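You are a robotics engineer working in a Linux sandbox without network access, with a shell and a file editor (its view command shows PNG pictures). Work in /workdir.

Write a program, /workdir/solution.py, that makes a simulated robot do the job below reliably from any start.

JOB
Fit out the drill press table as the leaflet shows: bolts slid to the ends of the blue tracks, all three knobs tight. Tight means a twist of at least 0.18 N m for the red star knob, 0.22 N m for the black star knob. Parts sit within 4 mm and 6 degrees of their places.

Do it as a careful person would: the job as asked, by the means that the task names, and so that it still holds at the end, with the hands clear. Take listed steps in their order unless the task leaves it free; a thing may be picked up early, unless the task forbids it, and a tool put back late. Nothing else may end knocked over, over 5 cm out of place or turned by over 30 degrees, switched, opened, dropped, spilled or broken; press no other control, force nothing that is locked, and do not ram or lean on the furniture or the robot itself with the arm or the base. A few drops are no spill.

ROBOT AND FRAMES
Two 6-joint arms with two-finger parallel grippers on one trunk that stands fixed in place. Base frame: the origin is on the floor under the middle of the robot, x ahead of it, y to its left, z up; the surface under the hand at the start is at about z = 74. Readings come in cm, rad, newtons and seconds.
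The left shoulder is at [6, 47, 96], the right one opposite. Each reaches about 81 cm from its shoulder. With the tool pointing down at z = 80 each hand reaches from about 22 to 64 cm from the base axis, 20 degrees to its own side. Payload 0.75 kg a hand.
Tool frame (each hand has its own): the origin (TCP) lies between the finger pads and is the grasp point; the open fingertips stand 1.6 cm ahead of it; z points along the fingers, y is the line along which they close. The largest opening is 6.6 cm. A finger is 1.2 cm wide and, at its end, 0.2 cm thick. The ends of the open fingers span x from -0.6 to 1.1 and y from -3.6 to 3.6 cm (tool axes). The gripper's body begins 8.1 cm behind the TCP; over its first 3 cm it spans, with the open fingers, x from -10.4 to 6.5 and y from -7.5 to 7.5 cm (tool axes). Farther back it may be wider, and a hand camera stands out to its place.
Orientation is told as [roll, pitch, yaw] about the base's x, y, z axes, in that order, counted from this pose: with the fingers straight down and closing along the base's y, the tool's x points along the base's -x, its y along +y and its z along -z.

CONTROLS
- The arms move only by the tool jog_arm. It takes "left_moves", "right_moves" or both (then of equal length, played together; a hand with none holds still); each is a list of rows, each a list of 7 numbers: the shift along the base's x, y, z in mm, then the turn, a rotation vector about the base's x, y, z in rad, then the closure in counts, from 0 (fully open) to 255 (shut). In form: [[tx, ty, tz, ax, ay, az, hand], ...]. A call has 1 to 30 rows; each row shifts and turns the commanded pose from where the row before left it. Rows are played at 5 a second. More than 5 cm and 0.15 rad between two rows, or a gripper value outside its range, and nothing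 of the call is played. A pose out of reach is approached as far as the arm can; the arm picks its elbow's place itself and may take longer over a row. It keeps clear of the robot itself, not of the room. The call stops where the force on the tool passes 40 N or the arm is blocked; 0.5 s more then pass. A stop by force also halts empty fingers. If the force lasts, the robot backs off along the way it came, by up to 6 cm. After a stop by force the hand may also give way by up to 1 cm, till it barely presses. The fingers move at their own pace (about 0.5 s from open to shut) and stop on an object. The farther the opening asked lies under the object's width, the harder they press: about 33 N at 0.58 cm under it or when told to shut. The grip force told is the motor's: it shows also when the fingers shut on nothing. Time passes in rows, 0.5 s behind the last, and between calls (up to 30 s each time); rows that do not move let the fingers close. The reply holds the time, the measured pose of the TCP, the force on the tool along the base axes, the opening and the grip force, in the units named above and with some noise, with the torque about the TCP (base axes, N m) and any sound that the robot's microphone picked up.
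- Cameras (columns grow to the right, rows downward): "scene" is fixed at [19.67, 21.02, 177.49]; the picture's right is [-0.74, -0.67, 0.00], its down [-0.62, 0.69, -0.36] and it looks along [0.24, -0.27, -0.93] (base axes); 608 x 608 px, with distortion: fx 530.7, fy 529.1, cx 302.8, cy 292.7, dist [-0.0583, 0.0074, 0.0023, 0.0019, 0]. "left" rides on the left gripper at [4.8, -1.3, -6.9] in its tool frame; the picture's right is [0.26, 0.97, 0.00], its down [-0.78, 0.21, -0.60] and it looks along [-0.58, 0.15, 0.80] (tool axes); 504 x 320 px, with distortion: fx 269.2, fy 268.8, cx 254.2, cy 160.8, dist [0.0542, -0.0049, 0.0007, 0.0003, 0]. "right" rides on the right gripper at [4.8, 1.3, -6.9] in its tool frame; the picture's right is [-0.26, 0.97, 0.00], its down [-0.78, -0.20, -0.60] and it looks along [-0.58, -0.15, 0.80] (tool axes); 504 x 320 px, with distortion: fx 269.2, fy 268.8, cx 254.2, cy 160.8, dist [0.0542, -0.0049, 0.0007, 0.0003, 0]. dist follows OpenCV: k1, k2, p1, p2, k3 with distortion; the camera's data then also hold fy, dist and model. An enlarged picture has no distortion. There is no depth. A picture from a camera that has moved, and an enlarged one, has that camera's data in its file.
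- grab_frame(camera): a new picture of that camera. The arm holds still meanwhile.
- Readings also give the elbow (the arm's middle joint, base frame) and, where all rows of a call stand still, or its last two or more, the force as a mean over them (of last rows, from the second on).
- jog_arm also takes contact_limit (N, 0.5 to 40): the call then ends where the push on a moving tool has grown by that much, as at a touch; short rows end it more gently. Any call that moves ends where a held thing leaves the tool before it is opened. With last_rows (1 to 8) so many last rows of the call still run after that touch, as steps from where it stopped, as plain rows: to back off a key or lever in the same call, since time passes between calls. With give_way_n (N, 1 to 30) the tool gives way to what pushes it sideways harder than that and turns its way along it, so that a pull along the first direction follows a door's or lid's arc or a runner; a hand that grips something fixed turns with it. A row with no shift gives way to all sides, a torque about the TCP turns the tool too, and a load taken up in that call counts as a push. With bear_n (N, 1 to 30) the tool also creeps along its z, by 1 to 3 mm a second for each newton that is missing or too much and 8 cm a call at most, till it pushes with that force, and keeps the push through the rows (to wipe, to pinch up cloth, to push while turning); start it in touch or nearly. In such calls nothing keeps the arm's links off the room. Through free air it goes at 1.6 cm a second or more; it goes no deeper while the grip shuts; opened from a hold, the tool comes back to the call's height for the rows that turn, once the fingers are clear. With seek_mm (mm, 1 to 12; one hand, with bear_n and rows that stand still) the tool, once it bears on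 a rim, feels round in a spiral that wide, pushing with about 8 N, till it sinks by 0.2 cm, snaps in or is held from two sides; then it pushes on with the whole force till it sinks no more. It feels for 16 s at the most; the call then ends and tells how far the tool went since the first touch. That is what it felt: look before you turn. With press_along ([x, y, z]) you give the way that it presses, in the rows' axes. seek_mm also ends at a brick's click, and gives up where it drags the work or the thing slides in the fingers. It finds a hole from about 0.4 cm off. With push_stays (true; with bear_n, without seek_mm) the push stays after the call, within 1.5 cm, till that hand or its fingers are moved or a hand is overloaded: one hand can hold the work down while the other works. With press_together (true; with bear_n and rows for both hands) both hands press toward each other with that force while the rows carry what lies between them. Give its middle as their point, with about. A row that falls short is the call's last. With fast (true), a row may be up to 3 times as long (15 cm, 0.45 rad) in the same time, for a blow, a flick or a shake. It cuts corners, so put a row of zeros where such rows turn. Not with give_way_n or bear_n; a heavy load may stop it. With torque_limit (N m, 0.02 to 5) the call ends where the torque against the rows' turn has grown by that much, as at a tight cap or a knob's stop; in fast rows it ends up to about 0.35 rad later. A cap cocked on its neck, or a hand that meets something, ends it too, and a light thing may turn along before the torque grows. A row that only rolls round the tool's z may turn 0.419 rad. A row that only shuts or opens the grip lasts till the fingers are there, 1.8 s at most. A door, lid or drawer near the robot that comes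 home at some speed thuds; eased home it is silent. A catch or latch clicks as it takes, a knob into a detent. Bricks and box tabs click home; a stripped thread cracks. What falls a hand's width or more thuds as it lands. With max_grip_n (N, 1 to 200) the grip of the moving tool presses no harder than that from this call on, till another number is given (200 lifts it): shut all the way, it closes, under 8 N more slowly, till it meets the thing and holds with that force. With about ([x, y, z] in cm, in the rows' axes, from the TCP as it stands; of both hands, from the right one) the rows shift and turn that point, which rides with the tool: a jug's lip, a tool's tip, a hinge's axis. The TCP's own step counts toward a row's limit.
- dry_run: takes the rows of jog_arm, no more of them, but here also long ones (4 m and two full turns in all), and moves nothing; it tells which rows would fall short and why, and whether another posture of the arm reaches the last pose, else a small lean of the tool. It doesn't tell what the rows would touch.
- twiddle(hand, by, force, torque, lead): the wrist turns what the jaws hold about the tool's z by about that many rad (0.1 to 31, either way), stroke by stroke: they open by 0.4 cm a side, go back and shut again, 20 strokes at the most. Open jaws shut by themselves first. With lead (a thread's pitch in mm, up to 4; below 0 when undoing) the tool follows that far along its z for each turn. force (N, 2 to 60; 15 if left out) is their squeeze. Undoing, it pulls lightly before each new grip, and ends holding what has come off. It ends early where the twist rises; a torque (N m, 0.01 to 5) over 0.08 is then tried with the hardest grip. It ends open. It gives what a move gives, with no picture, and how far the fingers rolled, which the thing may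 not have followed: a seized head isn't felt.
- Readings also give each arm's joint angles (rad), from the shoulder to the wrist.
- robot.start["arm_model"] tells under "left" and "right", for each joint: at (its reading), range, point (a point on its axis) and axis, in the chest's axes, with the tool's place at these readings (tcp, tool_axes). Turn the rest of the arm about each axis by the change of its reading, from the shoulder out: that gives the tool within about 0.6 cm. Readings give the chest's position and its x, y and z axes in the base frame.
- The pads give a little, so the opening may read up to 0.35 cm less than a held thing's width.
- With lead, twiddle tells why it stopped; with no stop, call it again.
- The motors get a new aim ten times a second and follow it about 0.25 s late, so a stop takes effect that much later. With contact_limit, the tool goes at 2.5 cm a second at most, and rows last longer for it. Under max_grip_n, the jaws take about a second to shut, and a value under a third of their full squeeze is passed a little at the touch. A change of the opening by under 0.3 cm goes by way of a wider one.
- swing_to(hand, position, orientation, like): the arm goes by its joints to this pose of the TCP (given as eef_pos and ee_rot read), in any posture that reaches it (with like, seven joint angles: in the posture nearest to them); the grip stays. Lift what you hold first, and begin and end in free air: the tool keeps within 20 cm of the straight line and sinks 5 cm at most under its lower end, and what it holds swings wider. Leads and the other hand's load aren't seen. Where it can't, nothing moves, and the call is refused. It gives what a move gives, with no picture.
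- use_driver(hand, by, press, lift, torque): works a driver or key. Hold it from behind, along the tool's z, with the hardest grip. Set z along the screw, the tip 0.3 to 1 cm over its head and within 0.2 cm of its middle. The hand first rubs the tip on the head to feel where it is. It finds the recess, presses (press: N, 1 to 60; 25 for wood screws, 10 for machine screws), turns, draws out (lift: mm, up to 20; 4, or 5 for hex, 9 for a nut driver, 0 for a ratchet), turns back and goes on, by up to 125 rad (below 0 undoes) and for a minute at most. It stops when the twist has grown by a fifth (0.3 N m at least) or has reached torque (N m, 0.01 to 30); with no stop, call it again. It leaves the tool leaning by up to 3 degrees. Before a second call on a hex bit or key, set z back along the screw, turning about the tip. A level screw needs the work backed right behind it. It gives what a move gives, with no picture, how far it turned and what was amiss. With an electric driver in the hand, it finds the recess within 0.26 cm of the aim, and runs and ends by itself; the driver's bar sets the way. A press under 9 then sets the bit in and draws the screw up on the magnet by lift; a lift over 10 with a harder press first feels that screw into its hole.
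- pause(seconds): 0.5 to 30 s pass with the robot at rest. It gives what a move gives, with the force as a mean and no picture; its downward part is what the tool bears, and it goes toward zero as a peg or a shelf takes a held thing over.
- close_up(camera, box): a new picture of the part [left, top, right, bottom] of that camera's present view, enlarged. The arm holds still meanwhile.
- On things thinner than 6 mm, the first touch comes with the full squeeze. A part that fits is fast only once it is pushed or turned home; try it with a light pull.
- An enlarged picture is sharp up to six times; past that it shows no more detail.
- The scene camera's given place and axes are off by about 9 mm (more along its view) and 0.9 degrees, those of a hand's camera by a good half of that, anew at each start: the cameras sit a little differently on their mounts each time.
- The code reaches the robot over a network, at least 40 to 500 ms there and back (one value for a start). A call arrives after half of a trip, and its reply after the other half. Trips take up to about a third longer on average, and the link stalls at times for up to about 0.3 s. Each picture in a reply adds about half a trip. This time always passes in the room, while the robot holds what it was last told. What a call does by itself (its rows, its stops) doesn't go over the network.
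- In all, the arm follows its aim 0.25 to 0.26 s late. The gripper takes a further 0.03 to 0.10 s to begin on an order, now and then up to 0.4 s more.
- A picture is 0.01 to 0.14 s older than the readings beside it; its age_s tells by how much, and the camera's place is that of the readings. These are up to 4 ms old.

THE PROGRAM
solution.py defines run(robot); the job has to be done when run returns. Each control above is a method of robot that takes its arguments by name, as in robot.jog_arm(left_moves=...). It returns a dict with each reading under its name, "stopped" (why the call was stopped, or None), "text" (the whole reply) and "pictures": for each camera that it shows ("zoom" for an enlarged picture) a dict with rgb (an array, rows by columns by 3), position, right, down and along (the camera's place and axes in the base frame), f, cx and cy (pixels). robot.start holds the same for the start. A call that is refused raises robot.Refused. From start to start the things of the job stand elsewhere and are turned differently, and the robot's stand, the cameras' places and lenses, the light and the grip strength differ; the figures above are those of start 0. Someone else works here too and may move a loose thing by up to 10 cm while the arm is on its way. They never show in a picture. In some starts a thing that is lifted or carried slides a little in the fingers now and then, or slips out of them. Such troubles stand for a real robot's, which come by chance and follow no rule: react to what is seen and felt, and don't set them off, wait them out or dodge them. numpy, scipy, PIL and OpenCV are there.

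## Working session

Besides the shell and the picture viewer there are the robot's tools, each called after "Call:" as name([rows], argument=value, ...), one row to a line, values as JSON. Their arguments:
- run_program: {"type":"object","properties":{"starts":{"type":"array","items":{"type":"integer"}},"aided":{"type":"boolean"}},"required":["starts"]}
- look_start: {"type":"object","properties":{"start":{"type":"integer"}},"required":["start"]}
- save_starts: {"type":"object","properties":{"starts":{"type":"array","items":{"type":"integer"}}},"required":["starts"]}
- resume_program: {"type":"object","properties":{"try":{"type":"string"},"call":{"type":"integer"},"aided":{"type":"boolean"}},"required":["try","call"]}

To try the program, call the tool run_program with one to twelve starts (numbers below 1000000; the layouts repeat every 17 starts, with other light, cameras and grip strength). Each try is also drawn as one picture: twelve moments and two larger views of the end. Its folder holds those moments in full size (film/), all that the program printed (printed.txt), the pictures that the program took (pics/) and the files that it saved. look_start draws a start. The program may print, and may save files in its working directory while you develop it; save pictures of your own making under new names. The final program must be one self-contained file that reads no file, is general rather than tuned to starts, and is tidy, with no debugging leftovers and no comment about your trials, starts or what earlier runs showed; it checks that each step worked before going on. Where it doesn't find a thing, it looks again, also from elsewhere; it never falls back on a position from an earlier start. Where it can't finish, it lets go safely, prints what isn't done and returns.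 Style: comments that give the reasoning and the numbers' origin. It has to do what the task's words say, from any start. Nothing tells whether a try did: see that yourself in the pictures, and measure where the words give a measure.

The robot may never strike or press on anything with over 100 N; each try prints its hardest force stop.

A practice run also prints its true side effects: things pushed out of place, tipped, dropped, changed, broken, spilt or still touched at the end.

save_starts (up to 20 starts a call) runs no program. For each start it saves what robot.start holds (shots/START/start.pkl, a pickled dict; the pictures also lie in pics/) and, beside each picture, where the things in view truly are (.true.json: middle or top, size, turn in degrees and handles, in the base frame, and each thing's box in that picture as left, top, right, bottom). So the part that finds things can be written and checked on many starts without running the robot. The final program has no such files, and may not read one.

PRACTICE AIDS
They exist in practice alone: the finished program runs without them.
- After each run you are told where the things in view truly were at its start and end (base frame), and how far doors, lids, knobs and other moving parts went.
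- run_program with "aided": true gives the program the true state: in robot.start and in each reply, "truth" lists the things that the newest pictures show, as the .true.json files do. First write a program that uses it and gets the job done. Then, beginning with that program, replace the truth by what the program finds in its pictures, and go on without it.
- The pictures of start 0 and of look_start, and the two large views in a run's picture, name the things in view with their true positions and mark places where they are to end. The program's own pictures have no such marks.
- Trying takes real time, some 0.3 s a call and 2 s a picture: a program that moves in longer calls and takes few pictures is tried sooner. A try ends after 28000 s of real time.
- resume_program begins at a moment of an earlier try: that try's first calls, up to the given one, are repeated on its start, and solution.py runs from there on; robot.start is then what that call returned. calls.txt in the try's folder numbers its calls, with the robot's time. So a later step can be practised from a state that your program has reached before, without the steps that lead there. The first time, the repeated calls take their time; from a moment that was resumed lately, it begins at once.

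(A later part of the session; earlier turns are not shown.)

```bash
cd /workdir; cat src/a_base.py src/b_solid.py src/c_parts.py
```

```text
"""Fit out the drill press table: bolts, insert, fence, washers, knobs, stop block.

The arms are soft and read some degrees off, while the fits leave about a
millimetre. So nothing is placed by the readings alone:
- Every part has a model of solids. Its edges are matched to the pictures, and
  one Kalman filter holds the parts' poses, the joints' offsets and the
  cameras' mounts.
- The joints stick. Fine moves are made in joint space, with the command led
  ahead by the friction that each joint has just shown.
- The table is first slid to a place where the hands reach all of its seats.

Lengths are in cm and angles in rad. A pose is a 4 x 4 matrix.
"""
import itertools

import cv2
import numpy as np
from scipy import ndimage
from scipy.spatial import ConvexHull, cKDTree
from scipy.spatial.transform import Rotation

BENCH = 74.0  # height of the bench top, from the task
UP = np.array([0.0, 0.0, 1.0])
DOWN = np.diag([-1.0, 1.0, -1.0])  # the tool's axes at zero roll, pitch and yaw


class Failed(Exception):
    """A step did not work; the message says what was found."""


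# ---------------------------------------------------------------- poses

def norm(v):
    return np.linalg.norm(v, axis=-1)


def unit(v):
    return np.asarray(v, float) / (norm(v)[..., None] + 1e-12)


def wrap(angle, period=2 * np.pi):
    return (angle + period / 2) % period - period / 2


def turn(vector):
    return cv2.Rodrigues(np.asarray(vector, float))[0]


def turn_of(matrix):
    return Rotation.from_matrix(matrix).as_rotvec()


def pose(axes=np.eye(3), place=(0, 0, 0)):
    result = np.eye(4)
    result[:3, :3], result[:3, 3] = axes, place
    return result


def shift(x=0.0, y=0.0, z=0.0):
    return pose(place=(x, y, z))


def level(x, y, z, yaw):
    return pose(turn(UP * yaw), (x, y, z))


def spread_over(T, shifts):
    """Copies of a pose, moved in the room by each of the shifts."""
    result = np.tile(T, (len(shifts), 1, 1))
    result[:, :3, 3] += shifts
    return result


def yaw_of(T):
    return np.arctan2(T[1, 0], T[0, 0])


def inv(T):
    return pose(T[:3, :3].T, -T[:3, :3].T @ T[:3, 3])


def apply(T, points):
    return np.asarray(points, float) @ T[:3, :3].T + T[:3, 3]


def step(six):
    """The small motion (shift, rotation vector) as a pose."""
    return pose(turn(six[3:]), six[:3])


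def step_of(T):
    return np.r_[T[:3, 3], turn_of(T[:3, :3])]


def squared(columns):
    """The rotation nearest to three rounded axes."""
    u, _, v = np.linalg.svd(np.array(columns, float).T)
    return u @ v


# ---------------------------------------------------------------- solids

# A colour is (mean log brightness, log red/green, log blue/green), measured in
# pictures against the bench mat beside it, so light and colour cast drop out.
# The last number is how far the brightness strays; steel mirrors the room.
COLOURS = {
    "bench": (0.0, 0.0, 0.0, 0.2), "birch": (0.45, 0.2, -0.15, 0.2),
    "pocket": (0.1, 0.2, -0.17, 0.3), "blue": (-0.03, -0.5, 0.39, 0.2),
    "slot": (-0.35, -0.5, 0.4, 0.3), "cherry": (0.17, 0.5, -0.24, 0.2),
    "scale": (0.25, 0.26, -1.2, 0.25), "fibre": (0.09, 0.37, -0.22, 0.2),
    "walnut": (-0.14, 0.34, -0.06, 0.2), "bore": (-0.8, 0.45, -0.3, 0.5),
    "grey": (0.35, 0.08, 0.08, 0.2), "recess": (-0.4, 0.07, 0.1, 0.4),
    "steel": (0.6, 0.08, 0.09, 0.5), "brass": (-0.1, 0.32, -0.54, 0.3),
    "black": (-0.75, 0.1, 0.07, 0.3), "red": (-0.3, 1.25, 0.0, 0.25),
    "finger": (-0.6, 0.14, 0.03, 0.7), "paper": (0.75, 0.08, 0.05, 0.2),
}
PAINT = {name: i for i, name in enumerate(COLOURS)}
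PALETTE = np.array(list(COLOURS.values()))
FAR = 1e6  # the depth of a ray that hits nothing


class Prism:
    """A convex solid between two level polygons, corners counterclockwise.

    A cut is taken away from the shape's other solids and paints what it bares.
    A solid that is not sharp hides things, but its edges are not looked for.
    """

    def __init__(self, outline, z0, z1, colour, top=None, cut=False, sharp=True):
        self.paint, self.cut, self.sharp = PAINT[colour], cut, sharp
        low = np.c_[outline, np.full(len(outline), z0)]
        high = np.c_[outline if top is None else top, np.full(len(outline), z1)]
        sides = unit(np.cross(np.roll(low, -1, 0) - low, high - low))
        self.normals = np.r_[sides, [UP, -UP]]
        self.offsets = np.r_[(sides * low).sum(1), z1, -z0]
        self.corners = np.r_[low, high]
        self.lines = [np.array(line) for a, b in
                      ((low, np.roll(low, -1, 0)), (high, np.roll(high, -1, 0)), (low, high))
                      for line in zip(a, b)]

    def edges(self, eye):
        return self.lines

    def distance(self, points):
        """A lower bound on the nearest point's distance; below zero if one is inside."""
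        return (points @ self.normals.T - self.offsets).max(1).min(initial=FAR)

    def span(self, eye, rays):
        """Where each ray enters and leaves, and the normals that face it there."""
        rate = rays @ self.normals.T
        depth = (self.offsets - self.normals @ eye) / np.where(abs(rate) < 1e-9, 1e-9, rate)
        enter, leave = np.where(rate < 0, depth, -FAR), np.where(rate >= 0, depth, FAR)
        return (enter.max(1), leave.min(1),
                self.normals[enter.argmax(1)], -self.normals[leave.argmin(1)])


class Round(Prism):
    """An upright cylinder."""

    def __init__(self, radius, z0, z1, colour, at=(0, 0), **kind):
        self.radius, self.at, self.heights = radius, np.array(at, float), (z0, z1)
        x, y = at
        super().__init__(rectangle(x - radius, x + radius, y - radius, y + radius),
                         z0, z1, colour, **kind)

    def rim(self, angles, z):
        return np.c_[self.at + self.radius * np.c_[np.cos(angles), np.sin(angles)],
                     np.broadcast_to(z, len(angles))]

    def edges(self, eye):
        rims = [self.rim(np.linspace(k, k + 1, 13) * np.pi / 2, z)
                for z in self.heights for k in range(4)]
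        away = eye[:2] - self.at
        if norm(away) <= self.radius:
            return rims
        towards, half = np.arctan2(away[1], away[0]), np.arccos(self.radius / norm(away))
        return rims + [self.rim(np.full(2, towards + s * half), self.heights) for s in (-1, 1)]

    def span(self, eye, rays):
        enter, leave, front, back = super().span(eye, rays)
        away, flat = eye[:2] - self.at, rays[:, :2]
        a, b = (flat * flat).sum(1) + 1e-12, flat @ away
        root = b * b - a * (away @ away - self.radius ** 2)
        near, far = ((-b + s * np.sqrt(abs(root))) / a for s in (-1, 1))
        out = [np.c_[(away + flat * t[:, None]) / self.radius, 0 * t] for t in (near, far)]
        return (np.where(root > 0, np.maximum(enter, near), FAR), np.minimum(leave, far),
                np.where((near > enter)[:, None], out[0], front),
                np.where((far < leave)[:, None], -out[1], back))


def rectangle(x0, x1, y0, y1):
    x0, x1, y0, y1 = *sorted((x0, x1)), *sorted((y0, y1))
    return np.array([(x0, y0), (x1, y0), (x1, y1), (x0, y1)], float)


def block(length, width, z0, z1, colour, at=(0, 0), **kind):
    return Prism(rectangle(-length / 2, length / 2, -width / 2, width / 2) + at,
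                 z0, z1, colour, **kind)


class Shape:
    """Solids less cuts. It looks the same after a turn by its period."""

    def __init__(self, solids, period=2 * np.pi):
        self.solids, self.period = solids, period
        corners = np.concatenate([s.corners for s in solids if not s.cut])
        self.low, self.high = corners.min(0), corners.max(0)
        self.hull = Prism(rectangle(self.low[0], self.high[0], self.low[1], self.high[1]),
                          self.low[2], self.high[2], "bench")
        self.radius = norm(corners[:, :2]).max()
        self.top = self.from_above(min(0.8, self.radius / 5), 0)[0]

    def from_above(self, pitch, border):
        """Points on the top surface, their paints, and the points of the border around."""
        axes = [np.linspace(a - border + 0.01, b + border - 0.01,
                            int((b - a + 2 * border) / pitch) + 2)
                for a, b in zip(self.low[:2], self.high[:2])]
        grid = np.stack(np.meshgrid(*axes, [0.0]), -1).reshape(-1, 3)
        depth, paint, _ = self.cast(1e4 * UP, grid / 1e4 - UP)
        hit = depth < FAR
        grid[hit, 2] = 1e4 - depth[hit]
        return grid[hit], paint[hit], grid[~hit]

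    def cast(self, eye, rays):
        """The depth, paint and normal that each ray meets first."""
        depth, paint = np.full(len(rays), FAR), np.zeros(len(rays), int)
        normal = np.tile(UP, (len(rays), 1))
        enter, leave = self.hull.span(eye, rays)[:2]
        near = np.flatnonzero((enter <= leave) & (leave > 0))
        if not len(near):
            return depth, paint, normal
        spans = [(s, s.span(eye, rays[near])) for s in self.solids]
        cuts = [(s.paint, span) for s, span in spans if s.cut]
        for solid, (enter, leave, facing, _) in spans:
            if solid.cut:
                continue
            colour = np.full(len(near), solid.paint)
            for cut_paint, (begin, end, _, wall) in cuts * 2:  # twice: cuts overlap
                inside = (begin <= enter) & (enter < end)
                if inside.any():
                    enter = np.where(inside, end, enter)
                    facing = np.where(inside[:, None], wall, facing)
                    colour[inside] = cut_paint
            hit = (0 < enter) & (enter < leave) & (enter < depth[near])
            depth[near[hit]], paint[near[hit]] = enter[hit], colour[hit]
            normal[near[hit]] = facing[hit]
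        return depth, paint, normal


# ---------------------------------------------------------------- parts
# Sizes are measured in enlarged pictures and in the leaflet's view from above.
# Each part's origin is the middle of its foot. The table's x runs along the
# fence, and its y along the tracks, from their mouths to their ends.

SKIN = 0.002  # lets a cut or an inlay break the surface that it lies in
TABLE_TOP = 2.4
TRACK_X, TRACK_MOUTH, TRACK_END = 9.5, -9.5, 7.44
CHANNEL_FLOOR, CHANNEL_ROOF = TABLE_TOP - 0.82, TABLE_TOP - 0.28
POCKET_Y, POCKET_WIDTH, POCKET_FLOOR = -1.2, 5.74, 1.0
BOLT_LENGTH, HEAD_LENGTH, HEAD_HEIGHT = 5.4, 2.4, 0.35
FENCE_Y = TRACK_END - HEAD_LENGTH / 2  # where the bolts stand when they are home
FENCE_TOP, STUD_X, STUD_TOP = 3.6, 2.5, 5.6
BLOCK_ROOF, BLOCK_TOP = 2.62, 3.8
WASHER_TOP, KNOB_TOP = 0.25, 2.2
BOARD_TOP, BOLT_SEAT, RIB_TOP = 1.4, 0.5, 2.2


def table_shape():
    top, at = TABLE_TOP, (0, POCKET_Y)
    solids = [block(28, 19, 0, top, "birch")]
    for length, width in ((POCKET_WIDTH, POCKET_WIDTH), (9.36, 2.36)):
        # The rim's 1 mm chamfer is as bright as the top; the edge shows below it.
        solids += [block(length, width, POCKET_FLOOR, top - 0.1, "pocket", at, cut=True),
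                   block(length, width, top - 0.1 - SKIN, top + SKIN, "birch", at, cut=True,
                         sharp=False, top=at + rectangle(-0.5, 0.5, -0.5, 0.5)
                         * (length + 0.2, width + 0.2))]
    for x in (-TRACK_X, TRACK_X):
        def strip(half, out, end=TRACK_END):
            return rectangle(x - half, x + half, TRACK_MOUTH - out, end)
        flare = strip(0.6, 2 * SKIN, TRACK_MOUTH + 0.45)
        flare[2:, 0] = x + 0.43, x - 0.43
        solids += [Prism(strip(0.955, SKIN), top - 0.95, top + SKIN, "blue"),
                   Prism(strip(0.87, 2 * SKIN), CHANNEL_FLOOR, CHANNEL_ROOF, "slot", cut=True),
                   Prism(strip(0.435, 2 * SKIN), CHANNEL_ROOF - SKIN, top + 2 * SKIN, "slot",
                         cut=True),
                   Prism(flare, CHANNEL_ROOF - SKIN, top + 2 * SKIN, "slot", cut=True)]
    return Shape(solids)


def bolt_shape():
    nose = [(0.65, 0.75), (0.25, HEAD_LENGTH / 2), (-0.25, HEAD_LENGTH / 2), (-0.65, 0.75)]
    return Shape([Prism(np.r_[nose, -np.array(nose)], 0, HEAD_HEIGHT, "steel"),
                  Round(0.395, HEAD_HEIGHT, BOLT_LENGTH - 0.1, "steel"),
                  Round(0.3, BOLT_LENGTH - 0.1, BOLT_LENGTH, "steel")], np.pi)


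def fence_shape():
    solids = [block(28, 4, 0, FENCE_TOP, "cherry"),
              block(27.2, 2 * SKIN, 2.04, 3.26, "scale", (0, -2)),
              Round(0.29, FENCE_TOP, STUD_TOP - 0.1, "steel", (STUD_X, 0)),
              Round(0.2, STUD_TOP - 0.1, STUD_TOP, "steel", (STUD_X, 0))]
    ring, sunk = Round(1, 0, 1, "bore").rim(np.arange(8) * np.pi / 4, 0)[:, :2], FENCE_TOP - 0.18
    for at in ((-TRACK_X, 0), (TRACK_X, 0)):  # the holes are countersunk
        solids += [Prism(at + 0.5 * ring, sunk - SKIN, FENCE_TOP + SKIN, "cherry",
                         top=at + 0.75 * ring, cut=True, sharp=False),
                   Round(0.455, -SKIN, sunk, "bore", at, cut=True)]
    return Shape(solids)


def knob_shape(radius, ring, colour):
    """A star of six lobes on a hub, with a brass thread that shows on top."""
    solids = [Round(0.8 * radius, 1.1, KNOB_TOP, colour, sharp=False),
              Round(0.9, 0, 1.1, colour),
              Round(ring, 0, KNOB_TOP + SKIN, "brass"),
              Round(0.79 * ring, -SKIN, KNOB_TOP + 2 * SKIN, "bore", cut=True)]
    for a in np.arange(6) * np.pi / 3:
        solids.append(Round(0.24 * radius, 1.1, KNOB_TOP - 0.13, colour,
                            0.76 * radius * np.array([np.cos(a), np.sin(a)])))
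    return Shape(solids, np.pi / 3)


TABLE, BOLT, FENCE = table_shape(), bolt_shape(), fence_shape()
BLACK_KNOB, RED_KNOB = knob_shape(2.0, 0.57, "black"), knob_shape(1.5, 0.445, "red")
INSERT = Shape([block(5.6, 5.6, 0, TABLE_TOP - POCKET_FLOOR, "fibre")], np.pi / 2)
WASHER = Shape([Round(1.2, 0, WASHER_TOP, "brass"),
                Round(0.47, -SKIN, WASHER_TOP + SKIN, "brass", cut=True)], np.pi / 12)
STOP_BLOCK = Shape([block(3.6, 6.4, 0, BLOCK_TOP, "walnut"),
                    block(3.6 + SKIN, 4.2, -SKIN, BLOCK_ROOF, "walnut", cut=True),
                    Round(0.365, BLOCK_ROOF - SKIN, BLOCK_TOP + SKIN, "bore", cut=True)], np.pi)
BOLT_PLACES, WASHER_PLACES = (-7.5, -2.5), (2.5, 7.5)  # along the hardware board
BOARD = Shape([block(20, 6, 0, BOARD_TOP, "grey")]
              + [block(1.52, 2.62, BOLT_SEAT, BOARD_TOP + SKIN, "recess", (x, 0), cut=True)
                 for x in BOLT_PLACES]
              + [block(0.96, 5.0, BOARD_TOP, RIB_TOP, "grey", (x, 0)) for x in WASHER_PLACES])
LEAFLET = Shape([Prism(rectangle(-21, 21, -9.65, -9.45), 0, 26.5, "paper",  # its front leans back
                       top=rectangle(-21, 21, -0.1, 0.1))])

TIP = 1.6  # the fingertips' lead on the TCP, from the task


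def finger_shape(side):
    """One finger in the tool's axes, with its tip's pad at y = 0; side is its sign of y."""
    def section(z):  # a wedge, as fitted to its outline at three openings
        back = TIP - z
        return rectangle(-0.05 - 0.348 * back, 0.94 + 0.203 * back,
                         side * 0.094 * back, side * (0.145 + 0.426 * back))
    return Shape([Prism(section(-1.5), -1.5, TIP, "finger", top=section(TIP)),
                  Prism(section(-6), -6, -1.5, "finger", top=section(-1.5), sharp=False)])


FINGERS = {side: finger_shape(side) for side in (-1, 1)}
# The gripper's body, as the task gives it, and the camera on its side.
HAND = [Prism(rectangle(-10.4, 6.5, -7.5, 7.5), -22, -8.1, "finger"),
        Prism(rectangle(2.8, 7.0, -3.5, 3.5), -8.1, -6.0, "finger")]
```

```bash
cd /workdir; cat src/d_edges.py src/e_belief.py
```

```text
# ---------------------------------------------------------------- pictures

def colour_of(rgb):
    logs = np.log(np.maximum(rgb, 0) + 6)  # the 6 tames the grain in the blacks
    return np.stack([logs.mean(-1), logs[..., 0] - logs[..., 1],
                     logs[..., 2] - logs[..., 1]], -1)


class Picture:
    """A picture with its lens. The camera's axes are right, down and along."""

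    def __init__(self, data, camera):
        self.camera, self.rgb = camera, np.asarray(data["rgb"], np.float32)
        self.size = np.array(self.rgb.shape[1::-1])
        self.f = np.array([data["f"], data.get("fy", data["f"])])
        self.centre = np.array([data["cx"], data["cy"]])
        self.dist = data.get("dist", [0] * 5)
        self.read = pose(squared([data[k] for k in ("right", "down", "along")]),
                         data["position"])

    def project(self, points):
        """Pixels of points in the camera's axes; far outside where not in view."""
        z = np.maximum(points[..., 2], 0.5)
        x, y = (np.clip(points[..., i] / z, -1.6, 1.6) for i in (0, 1))
        k1, k2, p1, p2 = self.dist[:4]
        r = x * x + y * y
        gain = 1 + k1 * r + k2 * r * r
        pixels = self.centre + self.f * np.stack(
            [x * gain + 2 * p1 * x * y + p2 * (r + 2 * x * x),
             y * gain + 2 * p2 * x * y + p1 * (r + 2 * y * y)], -1)
        return np.where(points[..., 2:] > 0.5, pixels, -1e4)

    def shows(self, pixels, border=0):
        return ((pixels >= border) & (pixels <= self.size - 1 - border)).all(-1)

    def sample(self, pixels):
        pixels = pixels.astype(np.float32)
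        return cv2.remap(self.rgb, pixels[..., 0], pixels[..., 1], cv2.INTER_CUBIC,
                         borderMode=cv2.BORDER_REPLICATE)


def render(scene, rays):
    """Depth and expected colour along rays; scene lists (shape, pose in the camera, up)."""
    depth, colour = np.full(len(rays), FAR), np.tile(PALETTE[0], (len(rays), 1))
    for shape, T, up in scene:
        d, paint, normal = shape.cast(inv(T)[:3, 3], rays @ T[:3, :3])
        hit = d < depth
        depth[hit], colour[hit] = d[hit], PALETTE[paint[hit]]
        colour[hit, 0] += 0.5 * (np.maximum(normal[hit] @ up, 0) - 1)  # sides are darker
    return depth, colour


class Edges:
    """Points on those edges of a shape that should show, and where they do show."""

    SPACING = 5  # pixels between points; each is averaged over as many
    FLANK = 2.5  # pixels from an edge at which its two colours are read

    def __init__(self, picture, shape, T, scene):
        self.picture = picture
        points, along, lines = self.strew(shape, T)
        seen = apply(T, points)
        pixels = picture.project(seen)
        along = unit(picture.project(apply(T, points + 0.01 * along)) - pixels)
        across = np.c_[-along[:, 1], along[:, 0]]
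        rays = np.concatenate([seen / seen[:, 2:] + np.c_[across * s / picture.f, 0 * lines]
                               for s in (-self.FLANK, -0.5, 0.5, self.FLANK)])
        depth, colour = render(scene, rays)
        gap = depth.reshape(4, -1)[1:3] - seen[:, 2]
        far_a, a, b, far_b = colour.reshape(4, -1, 4)
        # Kept: not hidden, with a contrast, and with no other edge close beside it.
        keep = ((gap.min(0) > -0.3) & (gap.min(0) < 0.3) & (abs(b - a)[:, :3].max(1) > 0.17)
                & (abs(far_a - a)[:, :3].max(1) < 0.2) & (abs(far_b - b)[:, :3].max(1) < 0.2))
        self.points, self.lines, self.pixels = points[keep], lines[keep], pixels[keep]
        self.across, self.depth = across[keep], seen[keep, 2]
        self.contrast = (b - a)[keep, :3]
        self.stray = np.hypot(a[keep, 3], b[keep, 3])

    def strew(self, shape, T):
        picture, found = self.picture, [np.zeros((0, 7))]
        lines = [line for s in shape.solids if s.sharp for line in s.edges(inv(T)[:3, 3])]
        for number, line in enumerate(lines):
            if len(line) == 2:  # in pieces, since one end may lie far out of view
                line = np.linspace(*line, 25)
            pixels = picture.project(apply(T, line))
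            inside = picture.shows(pixels, -150)
            run = np.r_[0, np.cumsum(norm(np.diff(pixels, axis=0)) * inside[1:] * inside[:-1])]
            count = int(run[-1] / self.SPACING + 0.5)
            if count:
                at = (np.arange(count) + 0.5) * run[-1] / count
                i = np.searchsorted(run, at) - 1
                piece = line[i + 1] - line[i]
                found.append(np.c_[line[i] + piece * ((at - run[i]) / np.diff(run)[i])[:, None],
                                   unit(piece), np.full(count, number)])
        found = np.concatenate(found)
        found = found[picture.shows(picture.project(apply(T, found[:, :3])), 5)]
        return found[:, :3], found[:, 3:6], found[:, 6].astype(int)

    def slopes(self, T):
        """Pixels across each edge for a small step of the shape, in its own axes."""
        seen = apply(T, self.points)
        g = self.across * self.picture.f / seen[:, 2:]
        g = np.c_[g, -(g * seen[:, :2]).sum(1) / seen[:, 2]] @ T[:3, :3]
        return np.c_[g, np.cross(self.points, g)]

    def moved(self, T):
        """Pixels by which each point has moved across its edge with the shape at T."""
        return ((self.picture.project(apply(T, self.points)) - self.pixels) * self.across).sum(1)

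    def scan(self, reach):
        """Score the steps in colour within reach pixels of each point, by half pixels."""
        flank = int(2 * self.FLANK)
        s = np.arange(-2 * reach - flank, 2 * reach + flank + 1) / 2
        line = self.pixels[:, None] + self.across[:, None] * s[:, None]
        along = self.across[:, None, ::-1] * (1, -1)
        rgb = sum(self.picture.sample(line + k * along) for k in range(-2, 3)) / 5
        steep = ndimage.convolve1d(norm(np.gradient(rgb, axis=1)), [0.25, 0.5, 0.25], axis=1)
        before, here, after = (steep[:, flank + k:len(s) - flank + k] for k in (-1, 0, 1))
        a, b = rgb[:, :-2 * flank], rgb[:, 2 * flank:]
        found, wanted = colour_of(b) - colour_of(a), self.contrast[:, None]
        hue = 0.05 + 0.25 * abs(wanted[..., 1:]).max(-1) + self.stray[:, None] ** 3 / 2
        spread = np.stack([self.stray[:, None] + 0.25 * abs(wanted[..., 0]), hue, hue], -1)
        weight = (1, 2.5, 2.5)  # hue counts for more: shadows leave it alone
        agrees = (found * weight * unit(wanted * weight)).sum(-1)
        crisp = here / (norm(b - a) + 10)  # a shadow's border is soft, an edge is not
        self.score = (np.exp(-0.5 * (((found - wanted) / spread) ** 2).sum(-1))
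                      * np.clip(agrees / 0.3, 0, 1) * np.clip(crisp / 0.1, 0, 1) ** 2
                      * (here >= before) * (here > after) * (here > 1.5))
        self.offsets = s[flank:-flank] + 0.25 * (before - after) / np.minimum(
            before - 2 * here + after, -1e-6)
        self.reach = reach

    def vote(self, slopes, covariance):
        """The offsets of the likely pose that most points agree on, by shrinking draws."""
        draws, best = np.random.default_rng(0), np.zeros(6)
        root = np.linalg.cholesky(covariance + 1e-12 * np.eye(6))
        rows = np.arange(len(slopes))
        for size in (1.0, 0.5, 0.25, 0.12):
            slack = max(3.0, 0.6 * size * self.reach)
            score = ndimage.gaussian_filter1d(ndimage.maximum_filter1d(
                self.score ** 0.5, int(slack), axis=1), slack / 3, axis=1)
            tried = np.r_[[best], best + size * draws.normal(size=(600, 6))]
            at = np.rint(2 * (tried @ root.T @ slopes.T + self.reach)).astype(int)
            votes = (score[rows, np.clip(at, 0, 4 * self.reach)]
                     * (abs(at - 2 * self.reach) <= 2 * self.reach)).mean(1)
            best = tried[(votes - 0.003 * (tried ** 2).sum(1)).argmax()]
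        return slopes @ root @ best

    def pick(self, expected, width):
        """The best step near the expected offsets, and whether there is one."""
        grid = np.arange(-2 * self.reach, 2 * self.reach + 1) / 2
        score = self.score * np.exp(-0.5 * ((grid - expected[:, None]) / width) ** 2)
        return self.offsets[np.arange(len(score)), score.argmax(1)], score.max(1) > 0.08


# ---------------------------------------------------------------- belief

class Belief:
    """A Kalman filter over the corrections to all poses and calibrations."""

    def __init__(self):
        self.x, self.P = np.zeros(0), np.zeros((0, 0))

    def add(self, spread):
        slots = len(self.x) + np.arange(len(spread))
        self.x, self.P = np.pad(self.x, (0, len(slots))), np.pad(self.P, (0, len(slots)))
        self.reset(slots, spread)
        return slots

    def reset(self, slots, spread):
        self.x[slots] = self.P[slots] = self.P[:, slots] = 0
        self.P[slots, slots] = np.square(spread)

    def fade(self, slots, kept, noise):
        self.x[slots] *= kept
        self.P[slots] *= kept
        self.P[:, slots] *= kept
        self.P[np.ix_(slots, slots)] += noise

    def derivative(self, function, x, slots):
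        """How a pose steps, in its own axes, with each correction."""
        back, result = inv(function(x)), np.zeros((6, len(x)))
        for i in set(slots):
            T = back @ function(x + 1e-4 * (np.arange(len(x)) == i))
            result[:, i] = np.r_[T[:3, 3], T[2, 1], T[0, 2], T[1, 0]] / 1e-4
        return result

    def updated(self, x, H, misses, weights):
        """The belief after measurements that were linearised at x."""
        A = H.T @ (H * weights[:, None])
        P = np.linalg.solve(np.eye(len(x)) + self.P @ A, self.P)
        return self.x + P @ (H.T @ (weights * misses) + A @ (x - self.x)), (P + P.T) / 2


class Frame:
    """Something with an uncertain pose, in the room or riding on a parent."""

    def __init__(self, belief, base=np.eye(4), spread=np.zeros(6), parent=None):
        self.belief, self.own = belief, belief.add(np.zeros(6))
        self.put(base, spread, parent)

    def put(self, base, spread, parent=None):
        self.base, self.parent = base, parent
        self.belief.reset(self.own, spread)

    def loosen(self, spread):
        self.belief.fade(self.own, 1.0, np.diag(np.square(spread)))

    def slots(self):
        return np.r_[self.own, self.parent.slots()] if self.parent else self.own

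    def local(self, x=None):
        return self.base @ step((self.belief.x if x is None else x)[self.own])

    def pose(self, x=None):
        return self.parent.pose(x) @ self.local(x) if self.parent else self.local(x)


class Thing(Frame):
    """A part of the job. Until it has been found, its place is not known."""

    def __init__(self, belief, name, shape):
        super().__init__(belief)
        self.name, self.shape, self.known = name, shape, False

    def put(self, base, spread, parent=None):
        super().put(base, spread, parent)
        self.known = True

    def hand_to(self, parent, spread):
        """Stay where it is, and ride on another parent from now on."""
        self.put(inv(parent.pose()) @ self.pose() if parent else self.pose(), spread, parent)

    def doubt(self, frame):
        """The standard deviation of its place, as seen from that frame."""
        D = self.belief.derivative(lambda x: inv(frame.pose(x)) @ self.pose(x), self.belief.x,
                                   np.r_[self.slots(), frame.slots()])[:3]
        return np.sqrt(np.trace(D @ self.belief.P @ D.T))


def sight(picture, thing, T):
    """Take in that a search found the thing at T, to about 6 mm across the line of sight."""
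    belief, camera = thing.belief, picture.camera
    D = belief.derivative(lambda x: inv(camera.pose(x)) @ thing.pose(x), belief.x,
                          np.r_[thing.slots(), camera.slots()])
    miss = step_of(inv(thing.pose()) @ T)
    ray = unit(apply(inv(thing.pose()), camera.pose()[:3, 3]))
    across = np.eye(3) - np.outer(ray, ray)
    belief.x, belief.P = belief.updated(
        belief.x, np.r_[across @ D[:3], D[5:]],
        np.r_[across @ miss[:3], wrap(miss[5], thing.shape.period)],
        1 / np.array([0.6, 0.6, 0.6, 0.8 / thing.shape.radius]) ** 2)


def align(picture, thing, others, least=0.5):
    """Fit a thing to a picture. The belief takes the fit if enough edges agree.

    Returns the share of the expected edge points that were found, or None if
    too little of the thing is in view to tell.
    """
    belief, camera = thing.belief, picture.camera
    slots = np.r_[thing.slots(), camera.slots()]

    def in_camera(x):
        return inv(camera.pose(x)) @ thing.pose(x)

    x, P, share = belief.x, belief.P, 0.0
    for attempt in range(4):
        back = inv(camera.pose(x))
        scene = [(t.shape, back @ t.pose(x), t.pose(x)[2, :3])
                 for t in {thing, *others} if t.known]
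        T = in_camera(x)
        edges = Edges(picture, thing.shape, T, scene)
        if len(edges.points) < 10:
            return None
        D, slopes = belief.derivative(in_camera, x, slots), edges.slopes(T)
        covariance = D @ P @ D.T
        doubt = np.sqrt(((slopes @ covariance) * slopes).sum(1).max())
        edges.scan(int(np.clip(3 * doubt, 6 if attempt == 1 else 3, 60)))
        expected = edges.vote(slopes, covariance) if doubt > 1.5 else np.zeros(len(slopes))
        width = (2.0 + 0.05 * edges.reach, 3.0, 1.5, 1.5)[attempt]
        offsets, found = edges.pick(expected, width)
        # An edge is located to 0.25 px and modelled to 0.12 mm. Its points share
        # these errors, so a whole edge counts as no more than four points.
        sigma = np.hypot(0.25, 0.012 * picture.f[0] / edges.depth)
        count = np.bincount(edges.lines, found)[edges.lines]
        weights = found * np.minimum(1, 4 / (count + 1e-6)) / sigma ** 2
        misses, off = offsets, offsets - expected
        for scale in (width, width / 2, 0, 0):
            robust = 1 / (1 + (off / np.maximum(scale, 2 * sigma)) ** 2)
            x, P = belief.updated(x, slopes @ D, misses, weights * robust)
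            misses = off = offsets - edges.moved(in_camera(x))
        # Long edges count less in the share, so that a part slid along them is noticed.
        share = np.average(found & (abs(misses) < 0.5 + 2.5 * sigma),
                           weights=np.bincount(edges.lines)[edges.lines] ** -0.5)
        if attempt and abs(offsets - misses).max() < 1:
            break
    if share >= least:
        belief.x, belief.P = x, P
    return share
```

```bash
cd /workdir; cat src/f_arm.py src/g_search.py
```

```text
# ---------------------------------------------------------------- arms

JOINTS = [0, 1, 3, 4, 5, 6]  # the readings' third joint is a fixed one
TICK = 2 * np.pi / 4096  # the step in which the joint readings change
OPENING = 6.6
# How far a joint's command must lead before the joint follows, and how far
# gravity offsets that band, as measured in small steps back and forth.
FRICTION = np.array([1.5, 20, 4, 2, 2, 2]) * 1e-3
SAG = np.array([0, -21, -7, 0, 0, 0]) * 1e-3
STRETCH = 0.9  # the wrist stays this far inside its full reach


class Chain:
    """The arm's nominal kinematics, from the model that the robot gives."""

    def __init__(self, model, chest):
        self.at, self.range = (np.array(model[k])[JOINTS] for k in ("at", "range"))
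        self.points = apply(chest, np.array(model["point"])[JOINTS])
        self.axes = unit(np.array(model["axis"])[JOINTS] @ chest[:3, :3].T)
        self.tool = chest @ pose(squared(model["tool_axes"]), model["tcp"])
        self.shoulder, elbow, wrist = self.points[[1, 2, 4]]
        self.upper, self.fore = norm(elbow - self.shoulder), norm(wrist - elbow)
        self.hand = norm(self.tool[:3, 3] - wrist)
        self.zero = self.at[:3] - self.reach_out(wrist)
        self.fore_sign = np.sign(self.axes[3] @ (wrist - elbow))

    def forward(self, q):
        """The tool's pose, and its Jacobian in the base's axes."""
        T, axes, points = np.eye(4), np.zeros((6, 3)), np.zeros((6, 3))
        for i, (axis, point) in enumerate(zip(self.axes, self.points)):
            axes[i], points[i] = T[:3, :3] @ axis, apply(T, point)
            R = turn(axis * (q[i] - self.at[i]))
            T = T @ pose(R, point - R @ point)
        T = T @ self.tool
        return T, np.c_[np.cross(axes, T[:3, 3] - points), axes].T

    def reach_out(self, wrist):
        """Waist, shoulder and elbow for a wrist point, by the law of cosines."""
        d = wrist - self.shoulder
        out, far = norm(d[:2]), norm(d)
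        upper = np.arctan2(d[2], out) + np.arccos(np.clip(
            (self.upper ** 2 + far ** 2 - self.fore ** 2) / (2 * self.upper * far), -1, 1))
        fore = np.arctan2(d[2] - self.upper * np.sin(upper), out - self.upper * np.cos(upper))
        return np.array([np.arctan2(d[1], d[0]) * self.axes[0, 2], -upper, upper - fore])

    def spare(self, T):
        """How much farther out the wrist could go, for each of the tool poses T."""
        wrist = T[..., :3, 3] - self.hand * T[..., :3, 2]
        return self.upper + self.fore - norm(wrist - self.shoulder)

    def strain(self, T, margin=0.0):
        """A cost for each tool pose: for lean, stretch and twist; endless where out of reach."""
        along, spare = T[..., :3, 2], self.spare(T)
        out = T[..., :3, 3] - self.hand * along - self.shoulder
        far, out = norm(out), unit(out)
        side = unit(np.cross(UP, out))
        drop = np.arccos(np.clip((self.fore ** 2 + far ** 2 - self.upper ** 2)
                                 / (2 * self.fore * far), -1, 1))[..., None]
        fore = out * np.cos(drop) - np.cross(out, side) * np.sin(drop)
        bend = np.arccos(np.clip((fore * along).sum(-1), -1, 1))
        roll = np.arctan2((along * side).sum(-1), (along * np.cross(side, fore)).sum(-1))
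        facing = (T[..., :3, 1] * side).sum(-1)  # 1 with the camera on the shoulder's side
        cost = (6 * (1 + along[..., 2]) + 0.12 * np.maximum(0, 3 + margin - spare)
                + 0.1 * (1 - facing) ** 2 + 0.1 * roll ** 2 + np.maximum(0, 0.7 - bend))
        # The wrist is singular with the tool along the forearm.
        return np.where((spare > STRETCH + margin) & (far > 20) & (bend > 0.35) & (bend < 2.0)
                        & (abs(roll) < 1.8), cost, np.inf)

    def inverse(self, T):
        along = T[:3, 2]
        q = np.r_[self.zero + self.reach_out(T[:3, 3] - self.hand * along), 0, 0, 0]
        fore, pitch = self.forward(q)[1][3:, 3:5].T
        fore = fore * self.fore_sign
        q[3] = self.fore_sign * np.arctan2(along @ pitch, along @ np.cross(pitch, fore))
        q[4] = np.arccos(along @ fore)
        now, J = self.forward(q)
        q[5] = turn_of(T[:3, :3] @ now[:3, :3].T) @ J[3:, 5]
        for _ in range(2):  # Newton steps take out the rounding in the model
            now, J = self.forward(q)
            miss = np.r_[T[:3, 3] - now[:3, 3], turn_of(T[:3, :3] @ now[:3, :3].T)]
            q += np.clip(np.linalg.lstsq(J, miss, rcond=None)[0], -0.05, 0.05)
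        return q


class Arm(Frame):
    """One arm. As a frame it is the tool's true pose: the readings, corrected."""

    # What the offsets leave unexplained; it changes over some 10 cm of travel.
    UNEXPLAINED = np.array([0.05, 0.05, 0.04, 0.0015, 0.0015, 0.0015])

    def __init__(self, robot, belief, side):
        super().__init__(belief, spread=self.UNEXPLAINED)
        self.robot, self.side, start = robot, side, robot.start
        self.chain = Chain(start["arm_model"][side],
                           pose(squared(start["chest axes"]), start["chest position"]))
        # The task's "some millimetres and 2 to 6 degrees" lie mostly in the wrist.
        self.offsets = belief.add([0.015, 0.012, 0.015, 0.05, 0.05, 0.05])
        self.footing = belief.add([0.2, 0.2, 0.2, 0.004, 0.004, 0.0])
        self.q = np.array(start[side + "_joint angles"])[JOINTS]
        self.held, self.closure, self.parked = None, 0, None  # None: it has not yet moved
        self.fingers = [Thing(belief, "finger", FINGERS[s]) for s in (-1, 1)]
        self.note(start)
        self.command = self.q
        self.lead = SAG + np.array([-FRICTION, FRICTION])  # when going back, forth
        self.way = np.zeros(6)
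        self.view = Picture(start["pictures"][side], None)
        self.mount = inv(self.chain.forward(self.q)[0]) @ self.view.read
        self.camera = Frame(belief, self.mount, [0.38, 0.3, 0.6, 0.005, 0.005, 0.005], self)

    # ---- where it is

    def slots(self):
        return np.r_[self.own, self.offsets, self.footing]

    def stand(self, x):
        return shift(*self.chain.shoulder) @ step(x[self.footing]) @ shift(*-self.chain.shoulder)

    def pose(self, x=None, q=None):
        x, q = self.belief.x if x is None else x, self.q if q is None else q
        return self.stand(x) @ self.chain.forward(q + x[self.offsets])[0] @ self.local(x)

    def joints_for(self, T):
        """The readings at which the tool truly is at T."""
        x = self.belief.x
        return self.chain.inverse(inv(self.stand(x)) @ T @ inv(self.local())) - x[self.offsets]

    def reaches(self, T):
        """Whether the joints get there with room to spare for their corrections."""
        q = self.joints_for(T)
        return bool(((q > self.chain.range[:, 0] + 0.2) & (q < self.chain.range[:, 1] - 0.2)).all())

    def drawn_in(self, T):
        """T, moved towards the shoulder as far as it takes to be in reach."""
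        inward = unit((self.chain.shoulder - T[:3, 3]) * (1, 1, 0))
        tried = spread_over(T, np.outer(np.arange(0, 30, 0.2), inward))
        return tried[(self.chain.spare(tried) > 0.7 * STRETCH).argmax()]

    def moved_to(self, read):
        q = self.chain.inverse(read)
        change, self.q = abs(q - self.q), q
        kept = np.exp(-(change @ [6, 6, 3, 2, 2, 2]))
        T, J = self.chain.forward(q)
        J = np.r_[T[:3, :3].T @ J[:3], T[:3, :3].T @ J[3:]]
        rounding = J * np.where(change > TICK / 2, TICK / 3, TICK / 8)
        self.belief.fade(self.own, kept, (1 - kept ** 2) * np.diag(self.UNEXPLAINED ** 2)
                         + rounding @ rounding.T)

    def note(self, reply):
        self.reply, self.gap = reply, reply[self.side + "_finger_gap"]
        self.moved_to(pose(Rotation.from_euler("xyz", reply[self.side + "_ee_rot"]).as_matrix()
                           @ DOWN, reply[self.side + "_eef_pos"]))
        for finger, side in zip(self.fingers, (-1, 1)):
            finger.put(shift(y=side * self.gap / 2), [0, 0.015, 0, 0, 0, 0], self)

    def picture(self, point=None, size=None):
        """A new picture; with a point, an enlargement of size cm around it."""
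        if point is None:
            data = self.robot.grab_frame(camera=self.side)["pictures"][self.side]
        else:
            data = enlarge(self.robot, self.side, self.view,
                           apply(inv(self.camera.pose()), point), size)
        picture = Picture(data, self.camera)
        self.moved_to(picture.read @ inv(self.mount))
        return picture

    # ---- how it moves

    def play(self, commands, **options):
        """Send joint commands, one to a row. False if the robot cut them short."""
        poses = [self.chain.forward(q)[0] for q in [self.command, *commands]]
        rows = [[*(10 * (b[:3, 3] - a[:3, 3])).tolist(),
                 *turn_of(b[:3, :3] @ a[:3, :3].T).tolist(), self.closure]
                for a, b in zip(poses, poses[1:])]
        for i in range(0, len(rows), 30):
            self.note(self.robot.jog_arm(**{self.side + "_moves": rows[i:i + 30]}, **options))
            if self.reply["stopped"]:
                self.resume()
                return False
        self.command = commands[-1]
        return True

    def resume(self):
        """After a stop, the robot takes the pose that it reads as its command."""
        self.command, self.way = self.q, np.zeros(6)

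    def swing(self, q):
        """Go to these readings by the robot's own way, which also sets its command anew."""
        T = self.chain.forward(q)[0]
        self.note(self.robot.swing_to(
            hand=self.side, position=T[:3, 3].tolist(), like=np.insert(q, 2, 0).tolist(),
            orientation=Rotation.from_matrix(T[:3, :3] @ DOWN).as_euler("xyz").tolist()))
        self.command, self.way = self.q if self.reply["stopped"] else q, np.zeros(6)

    def between(self, a, b, stride):
        """Joint commands from a to b, within jog_arm's limits of 5 cm and 0.15 rad."""
        poses = [self.chain.forward(q)[0] for q in np.linspace(a, b, 9)]
        size = np.array([step_of(inv(s) @ t) for s, t in zip(poses, poses[1:])])
        count = 8 * max(norm(size[:, :3]).max() / stride, norm(size[:, 3:]).max() / 0.135)
        return list(np.linspace(a, b, int(count) + 2)[1:])

    def follow(self, goals, stride=4.0, **options):
        """Go through these readings, each joint's command leading it by its friction."""
        commands, here, lead = [self.command], self.q, self.command - self.q
        for goal in goals:
            self.way = np.sign(goal - here) * (abs(goal - here) > 0.5 * TICK)
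            before, lead = lead, np.choose(self.way.astype(int) + 1,
                                           [self.lead[0], lead, self.lead[1]])
            if abs(lead - before).max() > 0.015 and abs(goal - here).max() < 0.2:
                commands += self.between(commands[-1], here + lead, 4.5)  # take up the slack
            commands += self.between(commands[-1], goal + lead, stride)
            here = goal
        return self.play(commands[1:] + commands[-1:], **options)  # and a row to come to rest

    def learn(self):
        """Draw the lead of the joints that were to move towards the lag that they show."""
        lag = np.clip(self.command - self.q, SAG - FRICTION - 0.02, SAG + FRICTION + 0.02)
        for joint in np.flatnonzero(self.way):
            side = int(self.way[joint] > 0)
            change = lag[joint] - self.lead[side, joint]
            self.lead[side, joint] += 0.6 * change
            self.lead[1 - side, joint] += 0.2 * change
        self.lead = 0.97 * self.lead + 0.03 * (SAG + np.array([-FRICTION, FRICTION]))

    def miss(self, T, point):
        """How far a point of the tool has still to go, and the tool to turn, to get to T."""
        now = self.pose()
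        return np.r_[apply(T, point) - apply(now, point), turn_of(T[:3, :3] @ now[:3, :3].T)]

    def settle(self, T, point=(0, 0, TIP), tolerance=0.1, tries=10):
        """Bring a point of the tool to its place at T, by the readings.

        The joints move in jumps of up to a millimetre and a half. So those that
        are nearly right stay, and the others make up for them. The tolerance is
        one length, or one for each axis of the room.
        """
        allowed = np.r_[np.broadcast_to(tolerance, 3), [0.008 + 0.05 * np.min(tolerance)] * 3]
        for _ in range(tries):
            miss = self.miss(T, point)
            if (abs(miss) < allowed).all():
                break
            change = self.joints_for(T) - self.q
            if norm(miss[:3]) < 0.5:
                now, J = self.chain.forward(self.q + self.belief.x[self.offsets])
                J[:3] += np.cross(J[3:].T, now[:3, :3] @ point).T
                A, moving = J / allowed[:, None], np.ones(6, bool)
                for _ in range(3):
                    B = A * moving
                    change = np.linalg.solve(B.T @ B + 2e3 * np.eye(6), B.T @ (miss / allowed))
                    moving &= abs(change) > TICK * np.array([0.5, 0.5, 0.8, 1.5, 1, 2])
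                change *= moving
            if not change.any() or not self.follow([self.q + change], 1.5):
                break
            self.learn()
        return bool((abs(self.miss(T, point)) < allowed).all())

    def line(self, T, start=None, pitch=2.0):
        """Readings along the straight way to T, every pitch cm."""
        start = self.pose() if start is None else start
        move, swing = T[:3, 3] - start[:3, 3], turn_of(T[:3, :3] @ start[:3, :3].T)
        count = int(max(norm(move) / pitch, norm(swing) / 0.1)) + 1
        return [self.joints_for(self.drawn_in(
                    pose(turn(swing * s) @ start[:3, :3], start[:3, 3] + move * s)))
                for s in np.arange(1, count + 1) / count]

    def grip(self, gap, force=200):
        """Open or shut to this gap; the fingers stop on what is between them."""
        self.closure = float(np.clip(255 * (1 - gap / OPENING), 0, 255))
        self.play([self.command] * 4, max_grip_n=force)


def pointing(place, heading, tilt):
    """A tool pose that leans by tilt about its closing axis, pointing out along heading."""
    return pose(turn(UP * heading) @ turn([0, -tilt, 0]) @ DOWN, place)


def enlarge(robot, name, view, point, size):
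    """A close-up, size cm high, of a point in the camera's axes; sharp up to six times."""
    half = view.size / 2 * np.clip(size * view.f[1] / point[2] / view.size[1], 1 / 6, 1)
    middle = np.clip(view.project(point), half, view.size - half)
    box = np.rint(np.r_[middle - half, middle + half]).astype(int).tolist()
    return robot.close_up(camera=name, box=box)["pictures"]["zoom"]



# ---------------------------------------------------------------- search

class Survey:
    """One picture, laid flat on a grid over the bench, to find things anywhere in it."""

    PITCH = 0.5
    GRID = np.stack(np.meshgrid(np.arange(12, 92, PITCH), np.arange(-75, 80, PITCH), [0.0],
                                indexing="ij"), -1)[:, :, 0]

    def __init__(self, picture):
        self.picture, self.layers = picture, {}
        self.back = inv(picture.camera.pose())
        # The mat is the commonest colour in the middle of the bench. Its brightness
        # is followed from place to place, as the light falls off.
        colour, seen = self.layer(0)
        middle = seen & (abs(self.GRID[..., 0] - 45) < 20) & (abs(self.GRID[..., 1]) < 55)
        sample = colour[middle & (colour[..., 1] < 0.1)][::7]
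        if len(sample) < 50:
            raise Failed("the picture does not show the bench")
        guesses = sample[::len(sample) // 50]
        near = (abs(sample - guesses[:, None]) < (0.2, 0.04, 0.04)).all(-1)
        self.mat = sample[near[near.sum(1).argmax()]].mean(0)
        self.bare = seen & (abs(colour - self.mat) < (0.6, 0.08, 0.08)).all(-1)
        self.light = (ndimage.gaussian_filter((colour[..., 0] - self.mat[0]) * self.bare, 12)
                      / (ndimage.gaussian_filter(self.bare * 1.0, 12) + 0.02))

    def layer(self, height):
        """The colours over the grid at this height, and where the picture shows them."""
        if height not in self.layers:
            pixels = self.picture.project(apply(self.back, self.GRID + (BENCH + height) * UP))
            self.layers[height] = colour_of(self.picture.sample(pixels)), self.picture.shows(pixels)
        return self.layers[height]

    def likeness(self, paint, height):
        colour, seen = self.layer(height)
        off = colour - self.mat - PALETTE[paint, :3]
        off[..., 0] -= self.light
        hue = 0.06 + 0.25 * abs(PALETTE[paint, 1:3]).max()
        return np.where(seen, 1 / (1 + ((off / (1.3 * PALETTE[paint, 3], hue, hue)) ** 2).sum(-1)
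                                   ** 2 / 4), 0.2).astype(np.float32)

    def candidates(self, shape, floor=0.0, count=4):
        """Likely poses of a shape: its colours from above, with other colours around."""
        points, paints, border = shape.from_above(min(0.5, shape.radius / 8), 1.2)
        away, nearest = cKDTree(points[:, :2]).query(border[:, :2])
        border[:, 2] = points[nearest, 2]
        main = np.bincount(paints).argmax()
        groups = [(p, points[paints == p], min(1, 8 * (paints == p).mean())) for p in set(paints)]
        groups += [(main, border[away > 0.6], -1), (PAINT["bench"], border[away > 0.6], 0.6)]
        draws, probes, maps = np.random.default_rng(0), [], {}
        pad = int((shape.radius + 3) / self.PITCH)
        for paint, places, weight in groups:
            places = draws.permutation(places)[:int(60 * abs(weight)) + 1]
            for place in places:
                key = paint, round(floor + place[2])
                if key not in maps:
                    maps[key] = np.pad(self.likeness(*key), pad)
                probes.append((maps[key], place, np.float32(weight / len(places))))
        rows, columns = self.GRID.shape[:2]
        best, yaws = np.full((rows, columns), -FAR), np.zeros((rows, columns))
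        for yaw in np.arange(0, shape.period, 0.7 / shape.radius / (1 + (shape.radius < 3))):
            score, R = np.zeros((rows, columns), np.float32), turn(UP * yaw)
            for likeness, place, weight in probes:
                i, j = pad + np.rint((R @ place)[:2] / self.PITCH).astype(int)
                score += weight * likeness[i:i + rows, j:j + columns]
            yaws[score > best], best = yaw, np.maximum(best, score)
        peaks = np.argwhere((best == ndimage.maximum_filter(best, 9)) & (best > 0.45))
        return [level(*self.GRID[i, j, :2], BENCH + floor, yaws[i, j])
                for i, j in sorted(peaks, key=lambda peak: -best[tuple(peak)])[:count]]

    def bench(self):
        """The outline of the bench: the hull of the largest stretch of bare mat."""
        labels = ndimage.label(ndimage.binary_opening(self.bare, iterations=2))[0]
        largest = labels == np.bincount(labels.ravel())[1:].argmax() + 1
        places = self.GRID[largest]
        return places[ConvexHull(places[:, :2]).vertices] + BENCH * UP
```

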